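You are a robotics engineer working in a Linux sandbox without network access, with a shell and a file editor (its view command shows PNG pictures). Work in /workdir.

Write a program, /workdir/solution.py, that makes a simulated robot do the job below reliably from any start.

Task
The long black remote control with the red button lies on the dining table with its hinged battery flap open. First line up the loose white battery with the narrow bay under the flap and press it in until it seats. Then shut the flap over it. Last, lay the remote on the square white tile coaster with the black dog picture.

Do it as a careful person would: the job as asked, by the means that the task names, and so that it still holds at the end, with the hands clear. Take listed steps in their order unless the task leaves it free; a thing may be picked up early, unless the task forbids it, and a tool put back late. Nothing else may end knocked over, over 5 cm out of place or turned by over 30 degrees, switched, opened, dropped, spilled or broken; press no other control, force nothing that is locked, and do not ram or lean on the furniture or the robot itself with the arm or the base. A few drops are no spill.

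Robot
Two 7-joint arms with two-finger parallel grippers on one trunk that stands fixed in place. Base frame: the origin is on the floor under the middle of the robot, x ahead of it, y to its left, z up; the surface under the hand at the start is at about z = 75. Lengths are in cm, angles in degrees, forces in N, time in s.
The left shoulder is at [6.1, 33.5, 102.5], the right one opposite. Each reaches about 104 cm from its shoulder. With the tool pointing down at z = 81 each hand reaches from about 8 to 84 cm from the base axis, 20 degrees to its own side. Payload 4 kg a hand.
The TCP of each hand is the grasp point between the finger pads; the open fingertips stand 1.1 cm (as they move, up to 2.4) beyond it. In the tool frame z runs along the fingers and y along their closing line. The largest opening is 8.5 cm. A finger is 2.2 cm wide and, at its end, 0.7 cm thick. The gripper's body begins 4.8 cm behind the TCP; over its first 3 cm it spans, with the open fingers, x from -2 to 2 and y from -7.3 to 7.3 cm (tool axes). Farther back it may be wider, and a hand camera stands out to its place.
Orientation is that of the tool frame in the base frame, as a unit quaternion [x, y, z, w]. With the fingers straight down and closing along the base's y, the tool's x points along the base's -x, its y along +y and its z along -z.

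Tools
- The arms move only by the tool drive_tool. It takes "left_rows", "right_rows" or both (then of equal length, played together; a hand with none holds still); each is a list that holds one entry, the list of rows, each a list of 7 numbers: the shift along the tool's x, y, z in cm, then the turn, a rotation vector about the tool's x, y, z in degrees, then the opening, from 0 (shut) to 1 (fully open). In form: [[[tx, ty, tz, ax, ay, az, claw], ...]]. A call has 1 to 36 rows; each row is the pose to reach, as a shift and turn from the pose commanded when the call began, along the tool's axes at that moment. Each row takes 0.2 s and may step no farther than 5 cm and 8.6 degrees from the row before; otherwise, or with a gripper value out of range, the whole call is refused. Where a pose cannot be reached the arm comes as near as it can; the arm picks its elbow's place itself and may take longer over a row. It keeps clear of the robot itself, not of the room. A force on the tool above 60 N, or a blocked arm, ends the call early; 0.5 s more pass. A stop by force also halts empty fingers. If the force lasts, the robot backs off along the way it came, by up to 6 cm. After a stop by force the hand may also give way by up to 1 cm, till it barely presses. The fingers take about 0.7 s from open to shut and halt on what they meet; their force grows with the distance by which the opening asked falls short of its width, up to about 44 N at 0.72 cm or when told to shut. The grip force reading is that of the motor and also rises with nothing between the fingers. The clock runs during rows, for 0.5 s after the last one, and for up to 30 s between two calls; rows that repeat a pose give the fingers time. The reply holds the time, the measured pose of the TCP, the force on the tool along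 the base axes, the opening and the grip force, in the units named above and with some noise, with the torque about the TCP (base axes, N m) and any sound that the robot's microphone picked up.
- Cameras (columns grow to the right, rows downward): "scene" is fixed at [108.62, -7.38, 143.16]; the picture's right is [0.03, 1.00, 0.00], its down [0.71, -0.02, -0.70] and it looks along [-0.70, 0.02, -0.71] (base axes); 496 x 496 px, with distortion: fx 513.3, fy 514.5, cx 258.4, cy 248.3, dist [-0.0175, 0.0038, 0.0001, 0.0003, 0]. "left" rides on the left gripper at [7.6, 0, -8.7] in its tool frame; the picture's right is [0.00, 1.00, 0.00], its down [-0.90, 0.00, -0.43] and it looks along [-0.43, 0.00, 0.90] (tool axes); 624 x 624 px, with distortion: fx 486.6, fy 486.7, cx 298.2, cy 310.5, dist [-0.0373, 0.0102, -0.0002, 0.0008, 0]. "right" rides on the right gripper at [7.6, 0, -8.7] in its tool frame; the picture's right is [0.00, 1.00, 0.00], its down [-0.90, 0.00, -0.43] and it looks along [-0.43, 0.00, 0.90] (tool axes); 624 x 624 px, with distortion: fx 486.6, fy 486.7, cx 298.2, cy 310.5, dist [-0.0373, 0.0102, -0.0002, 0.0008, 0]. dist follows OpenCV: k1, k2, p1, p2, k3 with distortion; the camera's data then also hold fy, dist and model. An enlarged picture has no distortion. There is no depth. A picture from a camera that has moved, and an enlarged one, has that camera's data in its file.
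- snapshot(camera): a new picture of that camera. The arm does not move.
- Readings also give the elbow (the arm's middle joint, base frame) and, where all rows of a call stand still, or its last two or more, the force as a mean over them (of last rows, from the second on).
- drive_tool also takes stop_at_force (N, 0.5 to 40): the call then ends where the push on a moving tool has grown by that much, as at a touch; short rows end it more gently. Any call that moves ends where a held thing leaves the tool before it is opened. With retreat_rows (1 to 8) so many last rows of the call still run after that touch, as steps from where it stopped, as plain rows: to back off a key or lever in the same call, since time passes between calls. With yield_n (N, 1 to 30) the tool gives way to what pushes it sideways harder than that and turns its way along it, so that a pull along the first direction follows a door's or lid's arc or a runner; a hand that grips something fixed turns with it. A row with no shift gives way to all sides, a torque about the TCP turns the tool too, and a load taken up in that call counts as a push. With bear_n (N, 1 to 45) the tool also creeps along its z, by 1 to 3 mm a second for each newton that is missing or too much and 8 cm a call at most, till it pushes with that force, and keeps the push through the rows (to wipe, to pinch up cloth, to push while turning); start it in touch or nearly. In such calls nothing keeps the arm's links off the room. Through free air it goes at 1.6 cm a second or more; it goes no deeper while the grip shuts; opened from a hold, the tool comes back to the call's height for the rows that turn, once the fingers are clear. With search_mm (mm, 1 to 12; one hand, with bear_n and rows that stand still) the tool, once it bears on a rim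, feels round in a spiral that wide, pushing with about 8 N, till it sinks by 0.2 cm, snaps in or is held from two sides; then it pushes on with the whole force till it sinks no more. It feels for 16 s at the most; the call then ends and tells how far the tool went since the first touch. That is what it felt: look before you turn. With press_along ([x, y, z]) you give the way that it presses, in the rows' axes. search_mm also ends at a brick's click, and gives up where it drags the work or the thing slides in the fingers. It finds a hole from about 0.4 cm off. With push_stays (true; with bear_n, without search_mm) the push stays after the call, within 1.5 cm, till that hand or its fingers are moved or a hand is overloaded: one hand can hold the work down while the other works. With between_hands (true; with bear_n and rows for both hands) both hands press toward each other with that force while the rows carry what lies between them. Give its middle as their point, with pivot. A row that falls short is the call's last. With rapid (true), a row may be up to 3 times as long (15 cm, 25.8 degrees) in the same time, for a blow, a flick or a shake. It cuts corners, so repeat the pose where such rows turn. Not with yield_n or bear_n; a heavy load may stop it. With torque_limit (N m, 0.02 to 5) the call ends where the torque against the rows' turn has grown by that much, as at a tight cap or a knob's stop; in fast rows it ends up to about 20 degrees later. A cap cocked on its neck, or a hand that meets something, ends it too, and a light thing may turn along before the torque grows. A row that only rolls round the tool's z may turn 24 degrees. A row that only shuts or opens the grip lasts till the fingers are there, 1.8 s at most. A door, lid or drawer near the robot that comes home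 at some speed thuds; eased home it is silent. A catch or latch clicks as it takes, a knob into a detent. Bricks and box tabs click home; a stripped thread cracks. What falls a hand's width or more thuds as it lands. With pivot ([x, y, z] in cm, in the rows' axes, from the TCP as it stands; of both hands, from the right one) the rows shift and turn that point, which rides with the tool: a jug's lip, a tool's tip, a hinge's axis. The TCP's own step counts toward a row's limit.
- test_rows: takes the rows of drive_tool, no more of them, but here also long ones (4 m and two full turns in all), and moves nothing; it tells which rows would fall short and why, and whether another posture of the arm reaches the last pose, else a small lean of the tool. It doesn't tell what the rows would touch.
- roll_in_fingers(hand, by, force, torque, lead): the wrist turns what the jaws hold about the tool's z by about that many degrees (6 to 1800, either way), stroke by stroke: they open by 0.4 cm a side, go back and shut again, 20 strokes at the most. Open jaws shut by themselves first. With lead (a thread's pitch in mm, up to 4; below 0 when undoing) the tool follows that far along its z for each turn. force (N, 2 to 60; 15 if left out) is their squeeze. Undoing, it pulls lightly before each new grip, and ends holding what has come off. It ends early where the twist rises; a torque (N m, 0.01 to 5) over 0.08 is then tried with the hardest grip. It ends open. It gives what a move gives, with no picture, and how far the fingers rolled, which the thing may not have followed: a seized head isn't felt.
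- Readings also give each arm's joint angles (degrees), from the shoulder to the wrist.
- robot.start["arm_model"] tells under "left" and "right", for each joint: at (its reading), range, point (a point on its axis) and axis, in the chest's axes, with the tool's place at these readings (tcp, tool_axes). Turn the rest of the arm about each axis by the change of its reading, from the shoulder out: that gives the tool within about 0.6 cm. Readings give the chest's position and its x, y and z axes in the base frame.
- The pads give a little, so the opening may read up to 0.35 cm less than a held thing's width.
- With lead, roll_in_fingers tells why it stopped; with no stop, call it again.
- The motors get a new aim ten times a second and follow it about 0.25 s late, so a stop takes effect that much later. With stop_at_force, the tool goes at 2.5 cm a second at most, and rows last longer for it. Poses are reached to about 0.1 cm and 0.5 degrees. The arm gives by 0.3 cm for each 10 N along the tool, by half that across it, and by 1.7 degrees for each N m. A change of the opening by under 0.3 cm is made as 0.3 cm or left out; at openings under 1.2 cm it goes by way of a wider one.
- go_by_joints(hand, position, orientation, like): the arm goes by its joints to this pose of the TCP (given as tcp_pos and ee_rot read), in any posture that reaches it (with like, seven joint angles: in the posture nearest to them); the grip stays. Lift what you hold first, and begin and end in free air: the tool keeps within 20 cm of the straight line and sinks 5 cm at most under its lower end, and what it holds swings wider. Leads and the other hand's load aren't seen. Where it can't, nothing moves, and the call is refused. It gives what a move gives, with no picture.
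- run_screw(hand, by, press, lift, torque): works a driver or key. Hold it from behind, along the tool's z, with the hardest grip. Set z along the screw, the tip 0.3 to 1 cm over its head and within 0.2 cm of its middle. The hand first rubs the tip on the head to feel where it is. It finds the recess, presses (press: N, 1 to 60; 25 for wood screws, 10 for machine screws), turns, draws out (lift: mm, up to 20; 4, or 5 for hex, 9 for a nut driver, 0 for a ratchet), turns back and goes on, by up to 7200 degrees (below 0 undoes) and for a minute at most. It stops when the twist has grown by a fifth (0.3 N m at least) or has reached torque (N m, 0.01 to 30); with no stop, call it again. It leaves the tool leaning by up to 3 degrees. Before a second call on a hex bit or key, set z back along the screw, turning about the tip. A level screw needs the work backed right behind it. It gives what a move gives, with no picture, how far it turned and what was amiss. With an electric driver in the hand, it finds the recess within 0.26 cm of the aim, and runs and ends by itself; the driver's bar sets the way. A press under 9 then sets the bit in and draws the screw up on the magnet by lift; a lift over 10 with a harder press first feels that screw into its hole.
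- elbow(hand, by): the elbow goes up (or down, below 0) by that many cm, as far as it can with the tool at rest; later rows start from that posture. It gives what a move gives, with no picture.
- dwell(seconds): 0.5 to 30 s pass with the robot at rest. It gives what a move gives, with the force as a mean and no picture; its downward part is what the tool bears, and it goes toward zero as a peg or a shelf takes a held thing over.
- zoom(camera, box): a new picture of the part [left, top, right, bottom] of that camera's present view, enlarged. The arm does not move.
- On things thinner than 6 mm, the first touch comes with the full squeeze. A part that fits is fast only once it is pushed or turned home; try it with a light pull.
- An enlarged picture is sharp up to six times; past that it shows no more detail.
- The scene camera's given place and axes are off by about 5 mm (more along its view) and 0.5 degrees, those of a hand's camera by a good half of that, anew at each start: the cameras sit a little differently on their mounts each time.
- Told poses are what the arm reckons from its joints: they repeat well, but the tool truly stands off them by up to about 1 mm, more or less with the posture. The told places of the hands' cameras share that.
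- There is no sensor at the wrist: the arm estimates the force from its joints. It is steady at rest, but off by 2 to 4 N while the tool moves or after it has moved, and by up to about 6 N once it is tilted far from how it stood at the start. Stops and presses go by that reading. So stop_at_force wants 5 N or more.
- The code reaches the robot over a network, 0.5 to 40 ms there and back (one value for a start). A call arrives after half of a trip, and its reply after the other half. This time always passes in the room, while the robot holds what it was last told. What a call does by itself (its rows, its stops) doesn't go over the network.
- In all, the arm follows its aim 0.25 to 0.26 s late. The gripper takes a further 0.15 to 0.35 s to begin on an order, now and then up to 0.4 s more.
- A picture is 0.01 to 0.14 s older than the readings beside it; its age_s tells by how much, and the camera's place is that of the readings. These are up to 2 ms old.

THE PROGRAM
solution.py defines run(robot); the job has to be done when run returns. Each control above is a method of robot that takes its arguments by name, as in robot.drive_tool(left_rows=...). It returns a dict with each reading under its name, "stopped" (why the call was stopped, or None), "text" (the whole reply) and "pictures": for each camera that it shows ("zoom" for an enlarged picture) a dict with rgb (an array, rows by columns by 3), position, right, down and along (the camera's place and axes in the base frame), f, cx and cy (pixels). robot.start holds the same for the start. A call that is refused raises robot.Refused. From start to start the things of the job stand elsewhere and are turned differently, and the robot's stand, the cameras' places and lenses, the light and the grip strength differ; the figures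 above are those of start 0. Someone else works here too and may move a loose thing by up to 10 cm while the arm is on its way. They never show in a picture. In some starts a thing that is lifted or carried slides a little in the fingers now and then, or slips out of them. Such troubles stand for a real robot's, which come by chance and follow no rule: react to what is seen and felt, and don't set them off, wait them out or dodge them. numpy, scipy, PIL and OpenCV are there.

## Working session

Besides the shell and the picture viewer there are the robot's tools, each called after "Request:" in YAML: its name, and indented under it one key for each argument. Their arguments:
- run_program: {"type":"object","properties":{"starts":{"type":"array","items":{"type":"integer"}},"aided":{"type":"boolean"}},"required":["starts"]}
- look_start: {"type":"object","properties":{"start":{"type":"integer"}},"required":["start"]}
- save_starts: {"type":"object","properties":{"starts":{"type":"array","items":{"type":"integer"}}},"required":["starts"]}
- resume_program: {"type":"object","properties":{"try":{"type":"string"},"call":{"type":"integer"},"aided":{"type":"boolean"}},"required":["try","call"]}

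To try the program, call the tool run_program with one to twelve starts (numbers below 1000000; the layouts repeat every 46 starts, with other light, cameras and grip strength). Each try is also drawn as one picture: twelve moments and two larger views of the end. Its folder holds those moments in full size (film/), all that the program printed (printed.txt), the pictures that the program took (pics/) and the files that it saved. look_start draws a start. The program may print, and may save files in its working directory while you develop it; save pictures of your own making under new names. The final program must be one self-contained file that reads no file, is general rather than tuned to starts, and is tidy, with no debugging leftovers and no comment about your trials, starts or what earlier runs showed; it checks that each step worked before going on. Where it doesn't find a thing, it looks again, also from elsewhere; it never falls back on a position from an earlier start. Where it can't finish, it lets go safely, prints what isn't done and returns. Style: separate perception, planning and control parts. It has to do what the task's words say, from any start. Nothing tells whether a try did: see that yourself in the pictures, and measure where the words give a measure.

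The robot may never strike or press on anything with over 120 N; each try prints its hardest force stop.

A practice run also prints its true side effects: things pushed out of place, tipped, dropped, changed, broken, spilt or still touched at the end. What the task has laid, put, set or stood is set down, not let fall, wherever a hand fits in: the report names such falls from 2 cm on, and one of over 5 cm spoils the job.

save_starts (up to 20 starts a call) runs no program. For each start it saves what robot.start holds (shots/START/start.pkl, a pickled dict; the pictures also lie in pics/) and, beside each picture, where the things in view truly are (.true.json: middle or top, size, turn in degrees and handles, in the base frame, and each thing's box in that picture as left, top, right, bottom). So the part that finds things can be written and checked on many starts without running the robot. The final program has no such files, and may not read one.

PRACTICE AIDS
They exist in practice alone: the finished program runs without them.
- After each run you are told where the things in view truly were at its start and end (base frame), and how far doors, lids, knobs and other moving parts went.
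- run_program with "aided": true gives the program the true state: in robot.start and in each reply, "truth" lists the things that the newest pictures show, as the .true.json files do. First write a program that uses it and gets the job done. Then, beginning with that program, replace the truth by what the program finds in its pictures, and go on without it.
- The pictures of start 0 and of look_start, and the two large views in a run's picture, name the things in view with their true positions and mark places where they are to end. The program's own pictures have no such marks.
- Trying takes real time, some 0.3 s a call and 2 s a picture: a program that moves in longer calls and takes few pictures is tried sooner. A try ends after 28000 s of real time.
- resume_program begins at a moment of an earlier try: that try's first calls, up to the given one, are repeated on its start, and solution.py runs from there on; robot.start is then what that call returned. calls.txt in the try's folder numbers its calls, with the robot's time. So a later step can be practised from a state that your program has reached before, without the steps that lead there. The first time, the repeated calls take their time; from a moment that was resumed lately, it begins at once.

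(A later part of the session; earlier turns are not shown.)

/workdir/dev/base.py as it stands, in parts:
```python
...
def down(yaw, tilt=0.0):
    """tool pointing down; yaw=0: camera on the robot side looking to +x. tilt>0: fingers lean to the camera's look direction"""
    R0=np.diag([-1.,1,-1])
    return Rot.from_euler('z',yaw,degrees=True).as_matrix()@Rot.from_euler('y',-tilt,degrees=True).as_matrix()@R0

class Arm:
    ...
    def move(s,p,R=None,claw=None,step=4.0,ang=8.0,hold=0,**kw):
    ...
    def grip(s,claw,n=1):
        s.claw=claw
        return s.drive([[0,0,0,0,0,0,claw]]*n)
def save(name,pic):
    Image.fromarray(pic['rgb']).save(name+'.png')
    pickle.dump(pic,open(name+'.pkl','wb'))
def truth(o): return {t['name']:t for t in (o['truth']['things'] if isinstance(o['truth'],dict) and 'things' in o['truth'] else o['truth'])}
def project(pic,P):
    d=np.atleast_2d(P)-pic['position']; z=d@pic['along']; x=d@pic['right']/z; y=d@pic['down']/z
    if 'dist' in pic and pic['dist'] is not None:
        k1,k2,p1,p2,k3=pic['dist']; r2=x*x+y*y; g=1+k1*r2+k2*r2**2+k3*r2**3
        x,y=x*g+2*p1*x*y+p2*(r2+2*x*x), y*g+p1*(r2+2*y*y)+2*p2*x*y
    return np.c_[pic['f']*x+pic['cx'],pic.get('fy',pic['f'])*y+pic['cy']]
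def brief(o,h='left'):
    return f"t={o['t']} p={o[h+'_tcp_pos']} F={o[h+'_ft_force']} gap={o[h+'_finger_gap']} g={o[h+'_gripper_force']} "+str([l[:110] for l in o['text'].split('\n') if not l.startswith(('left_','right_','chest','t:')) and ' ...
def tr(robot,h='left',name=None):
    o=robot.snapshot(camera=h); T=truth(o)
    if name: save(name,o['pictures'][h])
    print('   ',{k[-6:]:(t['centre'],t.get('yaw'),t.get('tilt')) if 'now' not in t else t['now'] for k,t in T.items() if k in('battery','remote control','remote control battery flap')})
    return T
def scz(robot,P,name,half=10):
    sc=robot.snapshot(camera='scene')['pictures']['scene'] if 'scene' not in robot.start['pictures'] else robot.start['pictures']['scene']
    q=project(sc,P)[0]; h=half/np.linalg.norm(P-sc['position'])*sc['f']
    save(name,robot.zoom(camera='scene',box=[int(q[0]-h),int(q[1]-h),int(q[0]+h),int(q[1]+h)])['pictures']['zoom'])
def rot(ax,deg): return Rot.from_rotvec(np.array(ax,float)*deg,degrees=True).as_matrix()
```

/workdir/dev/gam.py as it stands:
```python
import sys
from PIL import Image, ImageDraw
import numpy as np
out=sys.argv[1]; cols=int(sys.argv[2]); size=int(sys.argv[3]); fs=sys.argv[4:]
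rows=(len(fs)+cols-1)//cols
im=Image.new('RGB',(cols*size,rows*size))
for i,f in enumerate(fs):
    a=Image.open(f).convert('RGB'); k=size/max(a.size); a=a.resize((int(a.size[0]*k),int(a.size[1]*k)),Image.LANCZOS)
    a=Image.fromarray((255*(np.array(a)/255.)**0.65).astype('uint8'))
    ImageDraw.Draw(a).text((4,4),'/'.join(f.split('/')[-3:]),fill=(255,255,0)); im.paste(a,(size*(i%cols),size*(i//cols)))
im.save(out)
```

View /workdir/pics/a.png

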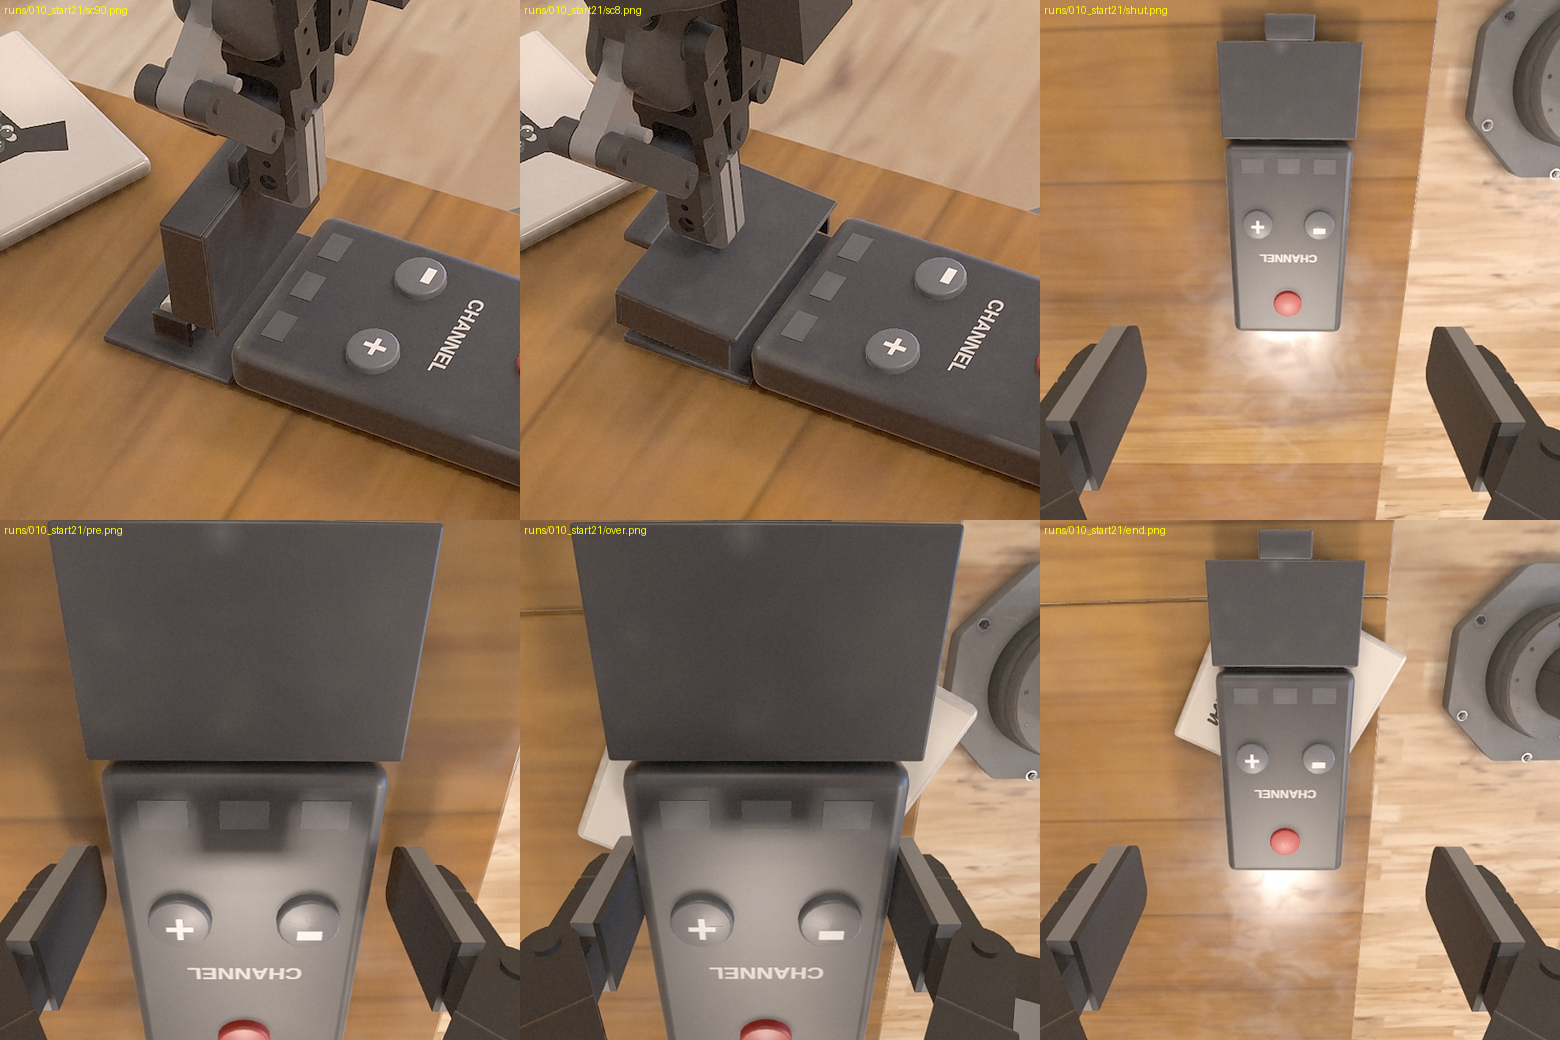

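```bash
cd /workdir; cat dev/base.py > solution.py; cat >> solution.py <<'E'
def J(o,h): return o[h+'_joint angles'],[l for l in o['text'].split('\n') if 'reach' in l or 'stopped' in l]
def run(robot):
    st={'last':robot.start}
    A={'left':Arm(robot,'left',st),'right':Arm(robot,'right',st)}
    T=truth(robot.start); c=np.array(T['remote control']['centre']); c[2]=75; yaw=T['remote control']['yaw']; b=np.array(T['battery']['centre'])
    u=np.array([np.cos(np.radians(yaw)),np.sin(np.radians(yaw)),0]); v=np.array([-u[1],u[0],0]); z=np.array([0,0,1.])
    for h,s in(('left',1),('right',-1)):
        a=A[h]; a.move([52,s*22,106],down(90)); o=a.move([60,s*17,108],down(180,-35),hold=1); print(h,J(o,h))
    for h in ('left','right','scene'):
        o=robot.snapshot(camera=h); p=o['pictures'][h]; p['truth']=o['truth']
        if h!='scene': p['tcp']=A[h].p; p['R']=A[h].R
        save('survey_'+h,p)
    for h,s in(('left',1),('right',-1)):
        o=A[h].move([42,s*38,108],down(180,-20)); print(h,J(o,h))
    L=A['left']
    o=L.move([b[0],b[1],92],down(180)); o=L.move([b[0]-1,b[1],82],down(180),claw=0.35,hold=1);  print(J(o,'left'))
    p=robot.snapshot(camera='left')['pictures']['left']; save('bat',p); q=project(p,b)[0]
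    save('bat_z',robot.zoom(camera='left',box=[int(q[0]-100),int(q[1]-100),int(q[0]+100),int(q[1]+100)])['pictures']['zoom'])
    L.move(L.p+10*z); L.move([42,38,108],down(180,-20),claw=1)
    if abs(yaw)<10:
        h='left'; a=A[h]; al=np.radians(35 if c[0]>88 else 25)
        e1=0.469*v+0.883*z; e2=-0.883*v+0.469*z
        d=-np.cos(al)*e1+np.sin(al)*u; y=e2; x=np.cross(y,d)
        if x[2]<0: x,y=-x,-y
        R=np.c_[x,y,d]; tip=c-3.95*v+2.2*z+3.2*e1+0.75*e2-1.5*u; p=tip-2.35*d
        print(J(a.move(p-d*7+z*3,R,claw=0.5,hold=1),h)); print(J(a.move(p-d*4,R,hold=1),h)); tr(robot,h,'pre')
        print(brief(a.move(p,R,stop_at_force=8),h)); tr(robot,h,'at'); print(brief(a.grip(0),h)); tr(robot,h,'grip'); scz(robot,p,'sc_grip',14)
        o=a.move(a.p+[-12,0,0],step=1); print(brief(o,h),J(o,h)); tr(robot,h,'drag')
        o=a.move(a.p+[-4,2,0],rot(z,-30)@a.R,step=1,ang=3); print(brief(o,h),J(o,h)); tr(robot,h,'drag2')
        a.grip(0.5); a.move(a.p-a.R[:,2]*6); tr(robot,h,'end')
    else:
        h,th,vg={-103:('right',45,-2.5),43:('left',-40,6.5),-84:('right',32,-2.5)}[int(yaw)]; a=A[h]
        t=np.radians(th); d=np.sin(t)*v-np.cos(t)*z; y=u; x=np.cross(y,d)
        if x[2]<0: x,y=-x,-y
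        R=np.c_[x,y,d]; tip=c+vg*v+z*(0.35+1.1*abs(np.sin(t))); p=tip-1.55*d
        print(J(a.move(p-d*9+z*4,R,claw=1,hold=1),h)); print(J(a.move(p-d*6,R,hold=1),h)); tr(robot,h,'pre')
        print(brief(a.move(p,R,stop_at_force=8),h)); tr(robot,h,'at'); print(brief(a.grip(0),h)); tr(robot,h,'grip'); scz(robot,p,'sc_grip',14)
        o=a.move(a.p+z*2.2,step=1); print(brief(o,h),J(o,h)); tr(robot,h,'lift')
        off=a.p-c
        for g in ([76,-2,75],[70,0,75],[63,2,75]):
            o=a.move(np.array(g)+off,step=1.5); print(brief(o,h),J(o,h))
        tr(robot,h,'carry')
        o=a.move(a.p-z*2.6,step=0.2,stop_at_force=6); print(brief(o,h)); tr(robot,h,'down')
        a.grip(1); a.move(a.p-a.R[:,2]*7); tr(robot,h,'end')
    print(st['last']['left_tcp_pos'])
E
```

```text
(no output)
```

Request:
run_program:
  starts: [26,8,13,14]
  aided: true

```text
start 26: the program ran to its end; ended at 41 s after 30 calls; force stops 0; side effects: none; picture: runs/011_start26/film.png
truly, at the start (base frame, cm): remote control middle [89.7, -2.3, 76.0], turned -8.0 degrees; remote control battery flap middle [89.3, -5.1, 80.2], turned to 118.0 degrees (shut 0.0, open 125.0); tile coaster middle [59.4, -31.5, 75.4], turned -88.0 degrees; battery middle [68.1, 20.0, 75.7], turned 180.0 degrees; back charger bay middle [88.8, 17.5, 78.6], slid to -0.0 (shut 0.0, open 0.0); front charger bay middle [88.8, 21.7, 78.6], slid to -0.0 (shut 0.0, open 0.0); battery charger middle [88.0, 19.2, 76.5], turned -180.0 degrees; candle lid middle [90.0, -20.0, 85.2], turned 180.0 degrees
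truly, at the end (base frame, cm): remote control middle [74.2, -2.2, 76.0], turned -38.0 degrees; remote control battery flap middle [72.4, -4.4, 80.2], turned to 119.4 degrees (shut 0.0, open 125.0); tile coaster middle [59.4, -31.5, 75.4], turned -88.0 degrees; remote control channel down button middle [73.3, -0.4, 77.2], slid to -0.0 (shut 0.0, open 0.2); remote control channel up button middle [76.1, -2.7, 77.2], slid to -0.0 (shut 0.0, open 0.2); remote control power button middle [78.1, 2.7, 77.2], slid to -0.0 (shut 0.0, open 0.2); battery middle [68.1, 20.0, 75.7], turned 180.0 degrees; back charger bay middle [88.8, 17.5, 78.6], slid to -0.0 (shut 0.0, open 0.0); battery charger middle [88.0, 19.2, 76.5], turned -180.0 degrees; front charger bay middle [88.8, 21.7, 78.6], slid to -0.0 (shut 0.0, open 0.0); candle lid middle [90.0, -20.0, 85.2], turned 180.0 degrees; jar candle middle [90.0, -20.0, 80.0], turned 180.0 degrees; arc lighter middle [93.3, 30.0, 75.7], turned -90.0 degrees
truly, parts that move: remote control battery flap turns from 0 (shut) to 125 (open) degrees: 118 at the start, 118 to 119.5 on the way, 119.4 at the end; back charger bay slides from 0 (shut) to 0 (open) mm: -0 at the start, -0 to -0 on the way, -0 at the end; front charger bay slides from 0 (shut) to 0 (open) mm: -0 at the start, -0 to -0 on the way, -0 at the end; lighter switch slides from 0 (shut) to 10 (open) mm: 0 at the start, 0 to 0 on the way, 0 at the end; remote control power button slides from 0 (shut) to 2 (open) mm: -0 at the start, -0 to -0 on the way, -0 at the end; remote control channel down button slides from 0 (shut) to 2 (open) mm: -0 at the start, -0 to -0 on the way, -0 at the end; remote control channel up button slides from 0 (shut) to 2 (open) mm: -0 at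 the start, -0 to -0 on the way, -0 at the end
left ([29.6, 13.5, 7.7, 95.1, 16.9, 40.2, -32.5], [])
right ([-20.1, 65.7, -114.9, 77.7, 68.9, 117.5, 175.4], ['right hand out of reach, approached as far as the arm can: row 1 (row 1: joint 6, 7 at its end (1 is at the shoulder); short by 0.7 cm and 8.0 degrees)'])
left ([10.3, -7.4, 18.8, 110.3, -0.6, 57.0, 8.8], [])
right ([-20.4, 65.5, -115.0, 78.6, 68.9, 117.2, 175.4], ['right hand out of reach, approached as far as the arm can: row 1 (row 1: joint 6, 7 at its end (1 is at the shoulder); short by 1.2 cm and 7.0 degrees)'])
([17.2, 54.7, 12.1, 62.2, -11.0, 64.3, -5.2], [])
([18.5, 57.1, 2.0, 57.0, -37.2, 29.8, 7.7], [])
([18.8, 63.8, 0.9, 52.1, -37.6, 27.9, 8.1], [])
    {'ontrol': ([89.7, -2.3, 76.0], -8.0, 0), 'y flap': 118.0, 'attery': ([68.1, 20.0, 75.7], 180.0, 0)}
t=29.8 p=[86.54, -4.1, 82.11] F=[-1.3, 2.7, -3.2] gap=4.27 g=0.0 []["left joints allow a turn about the tool's z of"]
    {'ontrol': ([89.7, -2.3, 76.0], -8.0, 0), 'y flap': 118.0, 'attery': ([68.1, 20.0, 75.7], 180.0, 0)}
t=31.7 p=[86.53, -4.07, 82.13] F=[-1.6, 2.7, -3.6] gap=1.71 g=21.7 []["left joints allow a turn about the tool's z of"]
    {'ontrol': ([89.7, -2.3, 76.0], -8.0, 0), 'y flap': 119.4, 'attery': ([68.1, 20.0, 75.7], 180.0, 0)}
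t=35.0 p=[74.54, -4.11, 82.14] F=[-0.6, 2.3, -3.5] gap=1.71 g=21.8 []["left joints allow a turn about the tool's z of"] ([16.0, 56.7, -13.6, 77.8, -39.4, 6.9, 17.6], [])
    {'ontrol': ([77.7, -2.4, 76.0], -9.0, 0), 'y flap': 119.5, 'attery': ([68.1, 20.0, 75.7], 180.0, 0)}
t=38.5 p=[70.64, -2.12, 82.15] F=[-1.4, 1.5, -2.8] gap=1.71 g=21.5 []["left joints allow a turn about the tool's z of"] ([0.9, 61.8, -28.1, 71.1, -26.4, 30.0, 39.7], [])
    {'ontrol': ([74.2, -2.2, 76.0], -38.0, 0), 'y flap': 119.3, 'attery': ([68.1, 20.0, 75.7], 180.0, 0)}
    {'ontrol': ([74.2, -2.2, 76.0], -38.0, 0), 'y flap': 119.4, 'attery': ([68.1, 20.0, 75.7], 180.0, 0)}
[69.26, 1.75, 86.38]

start 8: the program ran to its end; ended at 40 s after 34 calls; force stops 0; side effects: none; picture: runs/011_start8/film.png
truly, at the start (base frame, cm): remote control middle [93.8, -7.9, 76.0], turned -103.0 degrees; remote control battery flap middle [91.0, -7.3, 80.2], turned to 118.0 degrees (shut 0.0, open 125.0); tile coaster middle [64.4, -18.2, 75.4], turned 54.0 degrees; battery middle [68.1, 15.0, 75.7], turned 180.0 degrees; candle lid middle [90.0, -25.0, 85.2], turned 180.0 degrees
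truly, at the end (base frame, cm): remote control middle [93.8, -7.9, 76.0], turned -103.0 degrees; remote control battery flap middle [91.0, -7.3, 80.2], turned to 118.0 degrees (shut 0.0, open 125.0); tile coaster middle [64.4, -18.2, 75.4], turned 54.0 degrees
truly, parts that move: remote control battery flap turns from 0 (shut) to 125 (open) degrees: 118 at the start, 118 to 118 on the way, 118 at the end; front charger bay slides from 0 (shut) to 0 (open) mm: -0 at the start, -0 to -0 on the way, -0 at the end; back charger bay slides from 0 (shut) to 0 (open) mm: -0 at the start, -0 to -0 on the way, -0 at the end; lighter switch slides from 0 (shut) to 10 (open) mm: 0 at the start, 0 to 0 on the way, 0 at the end; remote control channel down button slides from 0 (shut) to 2 (open) mm: -0 at the start, -0 to -0 on the way, -0 at the end; remote control channel up button slides from 0 (shut) to 2 (open) mm: -0 at the start, -0 to -0 on the way, -0 at the end; remote control power button slides from 0 (shut) to 2 (open) mm: -0 at the start, -0 to -0 on the way, -0 at the end
[24.7, 56.6, 20.2, 59.2, -18.7, 66.6, -5.4], [])
([-20.8, 65.1, -115.0, 78.8, 68.6, 117.0, 175.7], ['right hand out of reach, approached as far as the arm can: row 1 (row 1: joint 6, 7 at its end (1 is at the shoulder); short by 2.8 cm and 8.0 degrees)'])
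([-20.6, 65.2, -114.8, 78.8, 68.6, 116.9, 175.6], ['right hand out of reach, approached as far as the arm can: row 1 (row 1: joint 6, 7 at its end (1 is at the shoulder); short by 3.1 cm and 8.0 degrees)'])
    {'ontrol': ([93.8, -7.9, 76.0], -103.0, 0), 'y flap': 118.0}
t=24.1 p=[51.12, -21.74, 104.47] F=[-0.8, 0.7, 1.0] gap=8.52 g=0.1 ['right hand out of reach, approached as far as the arm can: row 1 (row 1: joint 6, 7 at its end (1 is at the sh']['right hand out of reach, approached as far as the arm can', "right joints allow a turn about the tool's z of"]
    {'ontrol': ([93.8, -7.9, 76.0], -103.0, 0), 'y flap': 118.0}
t=26.3 p=[51.11, -21.73, 104.47] F=[-0.7, 0.6, 1.0] gap=0.0 g=22.2 []["right joints allow a turn about the tool's z of"]
    {'ontrol': ([93.8, -7.9, 76.0], -103.0, 0), 'y flap': 118.0}
t=27.6 p=[51.0, -21.67, 105.1] F=[-0.9, 0.9, -0.1] gap=0.0 g=21.6 ['right hand out of reach, approached as far as the arm can: row 2 (row 2: joint 6, 7 at its end (1 is at the sh']['right hand out of reach, approached as far as the arm can', "right joints allow a turn about the tool's z of"] ([-19.9, 64.9, -115.4, 78.2, 69.1, 118.0, 175.4], ['right hand out of reach, approached as far as the arm can: row 2 (row 2: joint 6, 7 at its end (1 is at the shoulder); short by 0.8 cm and 0.0 degrees)'])
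    {'ontrol': ([93.8, -7.9, 76.0], -103.0, 0), 'y flap': 118.0}
t=31.0 p=[33.19, -15.68, 105.07] F=[1.3, 0.6, 1.5] gap=0.0 g=22.6 []["right joints allow a turn about the tool's z of"] ([-21.2, 50.7, -115.2, 102.1, 46.6, 101.7, 150.0], [])
t=32.5 p=[27.21, -13.76, 105.1] F=[0.5, 0.5, 0.9] gap=0.0 g=22.7 []["right joints allow a turn about the tool's z of"] ([-18.4, 45.8, -116.9, 106.8, 41.1, 97.1, 142.1], [])
t=34.1 p=[20.21, -11.75, 105.06] F=[-0.1, 1.1, 1.8] gap=0.0 g=22.3 []["right joints allow a turn about the tool's z of"] ([-13.6, 39.4, -118.1, 110.5, 35.0, 91.6, 133.6], [])
    {'ontrol': ([93.8, -7.9, 76.0], -103.0, 0), 'y flap': 118.0}
t=37.4 p=[20.21, -11.75, 102.51] F=[-1.2, 1.1, 0.8] gap=0.0 g=22.3 []["right joints allow a turn about the tool's z of"]
    {'ontrol': ([93.8, -7.9, 76.0], -103.0, 0), 'y flap': 118.0}
    {'ontrol': ([93.8, -7.9, 76.0], -103.0, 0), 'y flap': 118.0}
[41.97, 37.81, 107.96]

start 13: the program ran to its end; ended at 45 s after 34 calls; force stops 0; side effects: none; picture: runs/011_start13/film.png
truly, at the start (base frame, cm): remote control middle [91.8, -1.3, 76.0], turned 43.0 degrees; remote control battery flap middle [93.7, -3.4, 80.2], turned to 118.0 degrees (shut 0.0, open 125.0); tile coaster middle [60.0, -28.1, 75.4], turned 21.0 degrees; battery middle [68.1, 20.0, 75.7], turned 180.0 degrees; front charger bay middle [88.8, 21.7, 78.6], slid to -0.0 (shut 0.0, open 0.0); back charger bay middle [88.8, 17.5, 78.6], slid to -0.0 (shut 0.0, open 0.0); battery charger middle [88.0, 19.2, 76.5], turned -180.0 degrees
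truly, at the end (base frame, cm): remote control middle [62.9, 2.0, 76.0], turned 43.0 degrees; remote control battery flap middle [64.9, -0.1, 80.2], turned to 118.0 degrees (shut 0.0, open 125.0); tile coaster middle [60.0, -28.1, 75.4], turned 21.0 degrees; remote control power button middle [58.7, 6.5, 77.2], slid to -0.0 (shut 0.0, open 0.2); remote control channel up button middle [63.7, 3.8, 77.2], slid to -0.0 (shut 0.0, open 0.2); remote control channel down button middle [61.1, 1.3, 77.2], slid to -0.0 (shut 0.0, open 0.2); battery middle [68.1, 20.0, 75.7], turned 180.0 degrees; battery charger middle [88.0, 19.2, 76.5], turned -180.0 degrees; back charger bay middle [88.8, 17.5, 78.6], slid to -0.0 (shut 0.0, open 0.0); front charger bay middle [88.8, 21.7, 78.6], slid to -0.0 (shut 0.0, open 0.0); arc lighter middle [93.3, 30.0, 75.7], turned -90.0 degrees; candle snuffer middle [90.8, 36.0, 76.6], turned -90.0 degrees; candle lid middle [90.0, -20.0, 85.2], turned 180.0 degrees
truly, parts that move: remote control battery flap turns from 0 (shut) to 125 (open) degrees: 118 at the start, 118 to 118 on the way, 118 at the end; front charger bay slides from 0 (shut) to 0 (open) mm: -0 at the start, -0 to -0 on the way, -0 at the end; back charger bay slides from 0 (shut) to 0 (open) mm: -0 at the start, -0 to -0 on the way, -0 at the end; remote control power button slides from 0 (shut) to 2 (open) mm: -0 at the start, -0 to -0 on the way, -0 at the end; lighter switch slides from 0 (shut) to 10 (open) mm: 0 at the start, 0 to 0 on the way, 0 at the end; remote control channel down button slides from 0 (shut) to 2 (open) mm: -0 at the start, -0 to -0 on the way, -0 at the end; remote control channel up button slides from 0 (shut) to 2 (open) mm: -0 at the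 start, -0 to -0 on the way, -0 at the end
ght hand out of reach, approached as far as the arm can: row 1 (row 1: joint 6, 7 at its end (1 is at the shoulder); short by 0.8 cm and 7.0 degrees)'])
left ([18.7, -8.1, 26.1, 110.6, 0.7, 56.7, 7.5], [])
right ([-23.8, 64.3, -115.6, 80.0, 66.5, 117.3, 175.4], ['right hand out of reach, approached as far as the arm can: row 1 (row 1: joint 6, 7 at its end (1 is at the shoulder); short by 1.1 cm and 8.0 degrees)'])
([20.0, 55.0, 18.8, 62.6, -17.3, 64.7, -1.4], [])
([9.6, 57.4, 1.8, 57.8, -42.0, 38.9, 65.1], [])
([10.0, 64.2, 0.2, 54.8, -42.4, 34.8, 66.8], [])
    {'ontrol': ([91.8, -1.3, 76.0], 43.0, 0), 'y flap': 118.0, 'attery': ([68.1, 20.0, 75.7], 180.0, 0)}
t=29.8 p=[86.63, 4.12, 77.2] F=[-1.3, 1.0, -1.2] gap=8.53 g=0.0 []["left joints allow a turn about the tool's z of"]
    {'ontrol': ([91.8, -1.3, 76.0], 43.0, 0), 'y flap': 118.0, 'attery': ([68.1, 20.0, 75.7], 180.0, 0)}
t=31.6 p=[86.65, 4.11, 77.24] F=[-1.9, 0.1, -0.6] gap=7.19 g=27.8 []["left joints allow a turn about the tool's z of"]
    {'ontrol': ([91.8, -1.4, 76.0], 43.0, 0), 'y flap': 118.0, 'attery': ([68.1, 20.0, 75.7], 180.0, 0)}
t=33.0 p=[86.67, 4.17, 79.39] F=[-1.9, 1.5, -3.6] gap=7.19 g=27.5 []["left joints allow a turn about the tool's z of"] ([12.7, 71.7, 2.9, 41.8, -40.4, 39.3, 60.3], [])
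    {'ontrol': ([91.8, -1.3, 78.1], 43.0, 0), 'y flap': 118.0, 'attery': ([68.1, 20.0, 75.7], 180.0, 0)}
t=35.9 p=[70.89, 3.43, 79.43] F=[-2.0, 0.8, -2.2] gap=7.19 g=27.8 []["left joints allow a turn about the tool's z of"] ([5.0, 55.5, -19.3, 87.0, -49.1, 8.5, 82.6], [])
t=37.5 p=[64.87, 5.47, 79.34] F=[-0.2, 0.9, -1.3] gap=7.19 g=27.1 []["left joints allow a turn about the tool's z of"] ([-5.9, 55.0, -34.6, 100.5, -45.9, -4.5, 86.5], [])
t=39.0 p=[57.77, 7.39, 79.35] F=[-1.0, 0.1, -3.3] gap=7.19 g=27.9 []["left joints allow a turn about the tool's z of"] ([-15.7, 56.8, -48.0, 115.0, -41.0, -18.8, 86.2], [])
    {'ontrol': ([62.9, 1.9, 78.1], 43.0, 0), 'y flap': 118.0, 'attery': ([68.1, 20.0, 75.7], 180.0, 0)}
t=42.4 p=[57.92, 7.36, 77.26] F=[-2.9, 2.0, -0.7] gap=7.19 g=27.4 ['stopped in row 13 (left hand): the force on the tool changed by as much as was asked; the commanded pose now l']["left joints allow a turn about the tool's z of", 'stopped in row 13 (left hand)']
    {'ontrol': ([63.0, 1.9, 76.0], 43.0, 0), 'y flap': 118.0, 'attery': ([68.1, 20.0, 75.7], 180.0, 0)}
    {'ontrol': ([62.9, 2.0, 76.0], 43.0, 0), 'y flap': 118.0, 'attery': ([68.1, 20.0, 75.7], 180.0, 0)}
[54.77, 10.79, 82.62]

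start 14: the program ran to its end; ended at 39 s after 34 calls; force stops 0; side effects: none; picture: runs/011_start14/film.png
truly, at the start (base frame, cm): remote control middle [88.4, 0.0, 76.0], turned -84.0 degrees; remote control battery flap middle [85.5, -0.3, 80.2], turned to 118.0 degrees (shut 0.0, open 125.0); tile coaster middle [56.8, -1.3, 75.4], turned -19.0 degrees; battery middle [68.1, 20.0, 75.7], turned 180.0 degrees; front charger bay middle [88.8, 21.7, 78.6], slid to -0.0 (shut 0.0, open 0.0); back charger bay middle [88.8, 17.5, 78.6], slid to -0.0 (shut 0.0, open 0.0); battery charger middle [88.0, 19.2, 76.5], turned -180.0 degrees; arc lighter middle [93.3, 30.0, 75.7], turned -90.0 degrees; candle snuffer middle [90.8, 36.0, 76.6], turned -90.0 degrees; lighter switch middle [91.2, 30.0, 76.7], slid to 0.0 (shut 0.0, open 1.0); candle lid middle [90.0, -20.0, 85.2], turned 180.0 degrees; jar candle middle [90.0, -20.0, 80.0], turned 180.0 degrees
truly, at the end (base frame, cm): remote control middle [88.4, 0.0, 76.0], turned -84.0 degrees; remote control battery flap middle [85.5, -0.3, 80.2], turned to 118.0 degrees (shut 0.0, open 125.0); tile coaster middle [56.8, -1.3, 75.4], turned -19.0 degrees
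truly, parts that move: remote control battery flap turns from 0 (shut) to 125 (open) degrees: 118 at the start, 118 to 118 on the way, 118 at the end; front charger bay slides from 0 (shut) to 0 (open) mm: -0 at the start, -0 to -0 on the way, -0 at the end; back charger bay slides from 0 (shut) to 0 (open) mm: -0 at the start, -0 to -0 on the way, -0 at the end; lighter switch slides from 0 (shut) to 10 (open) mm: 0 at the start, 0 to 0 on the way, 0 at the end; remote control channel down button slides from 0 (shut) to 2 (open) mm: -0 at the start, -0 to -0 on the way, -0 at the end; remote control channel up button slides from 0 (shut) to 2 (open) mm: -0 at the start, -0 to -0 on the way, -0 at the end; remote control power button slides from 0 (shut) to 2 (open) mm: -0 at the start, -0 to -0 on the way, -0 at the end
)'])
([7.3, 55.2, -10.2, 61.4, 9.3, 64.1, -17.1], [])
([-18.6, 65.3, -114.0, 77.2, 69.4, 116.9, 175.6], ['right hand out of reach, approached as far as the arm can: row 1 (row 1: joint 6, 7 at its end (1 is at the shoulder); short by 2.3 cm and 7.0 degrees)'])
([-18.2, 66.1, -115.0, 77.9, 70.5, 117.5, 175.2], ['right hand out of reach, approached as far as the arm can: row 1 (row 1: joint 6, 7 at its end (1 is at the shoulder); short by 2.5 cm and 7.0 degrees)'])
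    {'ontrol': ([88.4, 0.0, 76.0], -84.0, 0), 'y flap': 118.0}
t=23.5 p=[51.66, -20.26, 104.0] F=[-0.3, 0.8, -1.7] gap=8.51 g=0.1 ['right hand out of reach, approached as far as the arm can: row 1 (row 1: joint 6, 7 at its end (1 is at the sh']['right hand out of reach, approached as far as the arm can', "right joints allow a turn about the tool's z of"]
    {'ontrol': ([88.4, 0.0, 76.0], -84.0, 0), 'y flap': 118.0}
t=25.5 p=[51.65, -20.27, 104.01] F=[-0.2, 0.9, -1.7] gap=0.0 g=24.3 []["right joints allow a turn about the tool's z of"]
    {'ontrol': ([88.4, 0.0, 76.0], -84.0, 0), 'y flap': 118.0}
t=26.8 p=[51.49, -20.23, 104.64] F=[3.5, -1.5, -1.7] gap=0.0 g=24.8 ['right hand out of reach, approached as far as the arm can: row 2 (row 2: joint 6, 7 at its end (1 is at the sh']['right hand out of reach, approached as far as the arm can', "right joints allow a turn about the tool's z of"] ([-18.0, 65.5, -115.0, 77.8, 70.4, 117.4, 175.0], ['right hand out of reach, approached as far as the arm can: row 2 (row 2: joint 6, 7 at its end (1 is at the shoulder); short by 0.8 cm and 0.0 degrees)'])
    {'ontrol': ([88.4, 0.0, 76.0], -84.0, 0), 'y flap': 118.0}
t=29.4 p=[39.07, -22.27, 104.67] F=[2.4, -0.6, -0.3] gap=0.0 g=24.7 []["right joints allow a turn about the tool's z of"] ([-30.5, 56.6, -117.5, 99.8, 52.4, 106.8, 161.7], [])
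t=30.9 p=[33.13, -20.22, 104.67] F=[1.8, 0.3, -0.3] gap=0.0 g=24.3 []["right joints allow a turn about the tool's z of"] ([-29.4, 52.7, -120.4, 106.5, 46.4, 102.8, 152.4], [])
t=32.4 p=[26.03, -18.28, 104.65] F=[1.1, -0.5, -0.2] gap=0.0 g=24.6 []["right joints allow a turn about the tool's z of"] ([-27.8, 46.8, -124.1, 112.8, 39.1, 97.2, 143.0], [])
    {'ontrol': ([88.4, 0.0, 76.0], -84.0, 0), 'y flap': 118.0}
t=35.7 p=[26.08, -18.25, 102.07] F=[0.8, -0.7, -1.6] gap=0.0 g=24.4 []["right joints allow a turn about the tool's z of"]
    {'ontrol': ([88.4, 0.0, 76.0], -84.0, 0), 'y flap': 118.0}
    {'ontrol': ([88.4, 0.0, 76.0], -84.0, 0), 'y flap': 118.0}
[42.02, 38.03, 108.04]
```

```bash
cd /workdir; python3 dev/gam.py pics/a.png 4 470 runs/011_start26/{survey_left,bat_z,pre,sc_grip}.png runs/011_start13/{survey_left,bat_z,pre,at,sc_grip,end}.png runs/011_start8/{survey_left,bat_z}.png
```

```text
(no output)
```

View /workdir/pics/a.png

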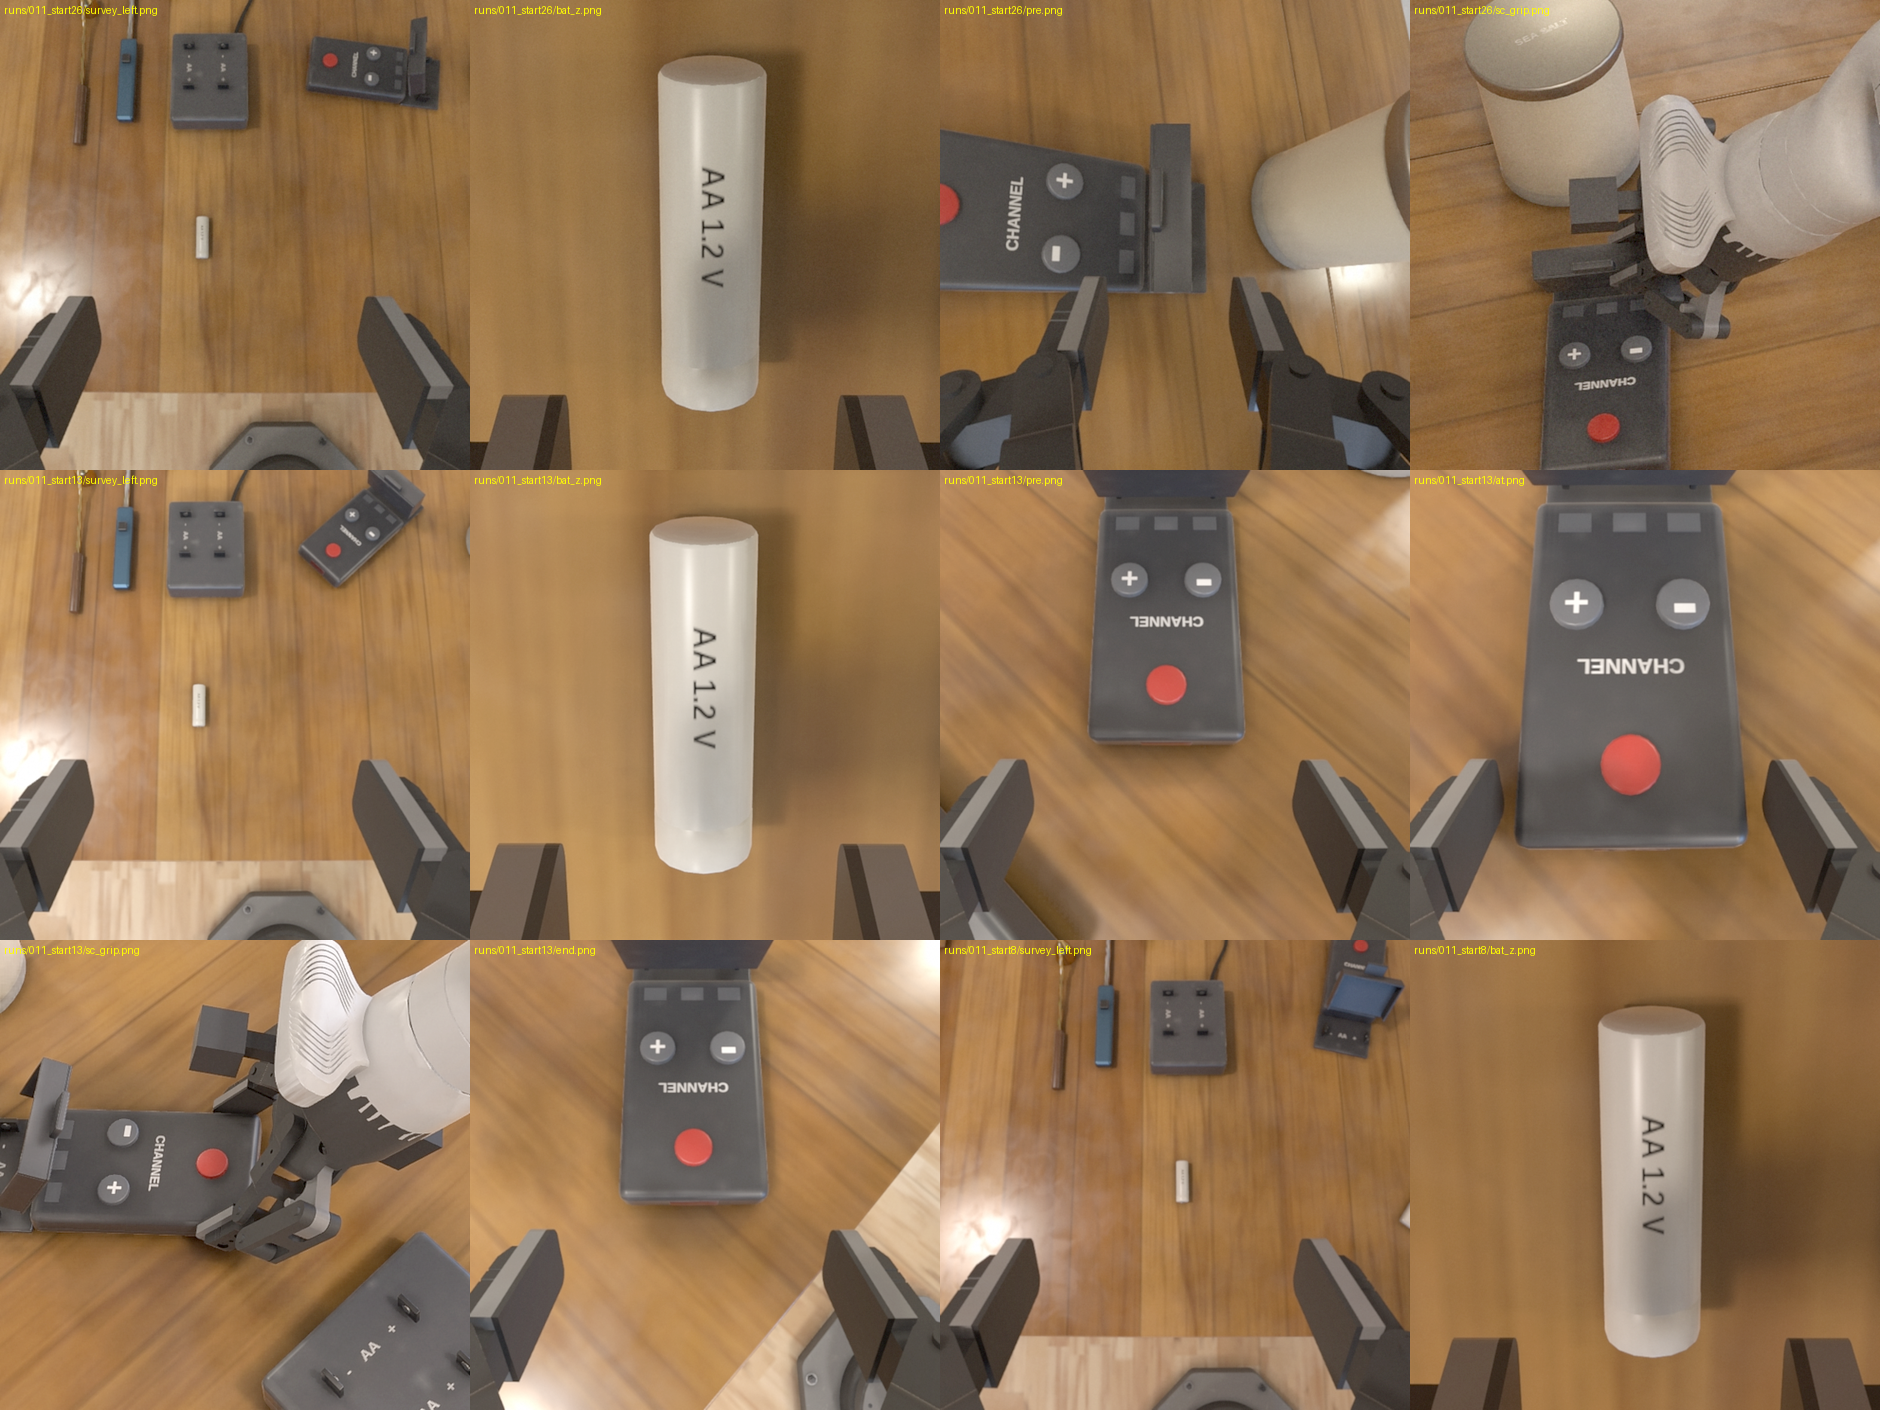

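```bash
cd /workdir; cat > dev/grip.py <<'E'
import sys; sys.path.insert(0,'dev')
from base import *
import cv2
# rectify start pictures on the plane x_tool=1.1
ims=[]
for s in range(46):
    d=pickle.load(open(f'shots/{s}/start.pkl','rb'))
    for h in('left','right'):
        p=d['pictures'][h]; R=Rot.from_quat(d[h+'_ee_rot']).as_matrix(); t=np.array(d[h+'_tcp_pos'])
        if s<4: print(s,h,(R.T@(p['position']-t)).round(2),(R.T@p['along']).round(3),p['f'],p['cx'],p['cy'],p['rgb'].shape,d[h+'_finger_gap'])
        y,z=np.meshgrid(np.arange(-7,7,0.01),np.arange(2,-4,-0.01))
        q=project(p,(R@np.c_[np.full(y.size,1.1),y.ravel(),z.ravel()].T).T+t).astype('f4')
        ims.append(cv2.remap(p['rgb'],q[:,0].reshape(y.shape),q[:,1].reshape(y.shape),cv2.INTER_LINEAR).astype('f4'))
m=np.mean(ims,0); m=(255*(m/255)**.6).astype('uint8').copy()
for y in range(-7,8): cv2.line(m,(700+100*y,0),(700+100*y,15),(255,0,0))
for z in range(-4,3): cv2.line(m,(690,200-100*z),(710,200-100*z),(255,0,0))
Image.fromarray(np.vstack([m,(255*(ims[0]/255)**.6).astype('uint8'),(255*(ims[7]/255)**.6).astype('uint8')])).save('pics/a.png')
out=[]
for n in ['g_open','g_0','g_side']:
    p=pickle.load(open(f'runs/006_start21/{n}.pkl','rb')); R=p['R']; t=p['tcp']
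    a,z=np.meshgrid(np.arange(-12,12,0.04),np.arange(-24,4,0.04))
    P=np.c_[a.ravel()*0,a.ravel(),z.ravel()] if n!='g_side' else np.c_[a.ravel(),0*a.ravel(),z.ravel()]
    print(n,R.T@p['along'])
    q=project(p,(R@P.T).T+t).astype('f4')
    m=cv2.remap(p['rgb'],q[:,0].reshape(a.shape),q[:,1].reshape(a.shape),cv2.INTER_LINEAR); m=(255*(m/255)**.6).astype('uint8').copy()
    for k in range(0,700,50):
        for j in range(0,600,50): cv2.circle(m,(j,k),1,(255,0,0) if (j!=300 and k!=600) else (0,255,0),-1)
    out.append(m)
Image.fromarray(np.hstack(out)).save('pics/b.png')
E
python3 dev/grip.py
```

```text
0 left [ 7.74 -0.02 -8.59] [-0.43   0.001  0.903] 486.6 298.2 310.5 (624, 624, 3) 8.5
0 right [ 7.69 -0.05 -8.77] [-0.43   0.001  0.903] 486.6 298.2 310.5 (624, 624, 3) 8.5
1 left [ 7.67 -0.09 -8.62] [-0.431  0.     0.902] 486.6 298.2 310.5 (624, 624, 3) 8.52
1 right [ 7.62 -0.03 -8.74] [-0.43   0.001  0.903] 486.6 298.2 310.5 (624, 624, 3) 8.52
2 left [ 7.75  0.06 -8.58] [-0.431 -0.     0.903] 486.6 298.2 310.5 (624, 624, 3) 8.53
2 right [ 7.7  -0.01 -8.79] [-0.43  -0.     0.903] 486.6 298.2 310.5 (624, 624, 3) 8.53
3 left [ 7.59 -0.08 -8.61] [-0.43  -0.     0.903] 486.6 298.2 310.5 (624, 624, 3) 8.51
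3 right [ 7.6  -0.04 -8.77] [-0.429 -0.     0.903] 486.6 298.2 310.5 (624, 624, 3) 8.51
g_open [-0.791719    0.00207412  0.61091185]
g_0 [-0.79530322  0.00138064  0.60624042]
g_side [-6.95574274e-04 -7.95120091e-01  6.06481761e-01]
```

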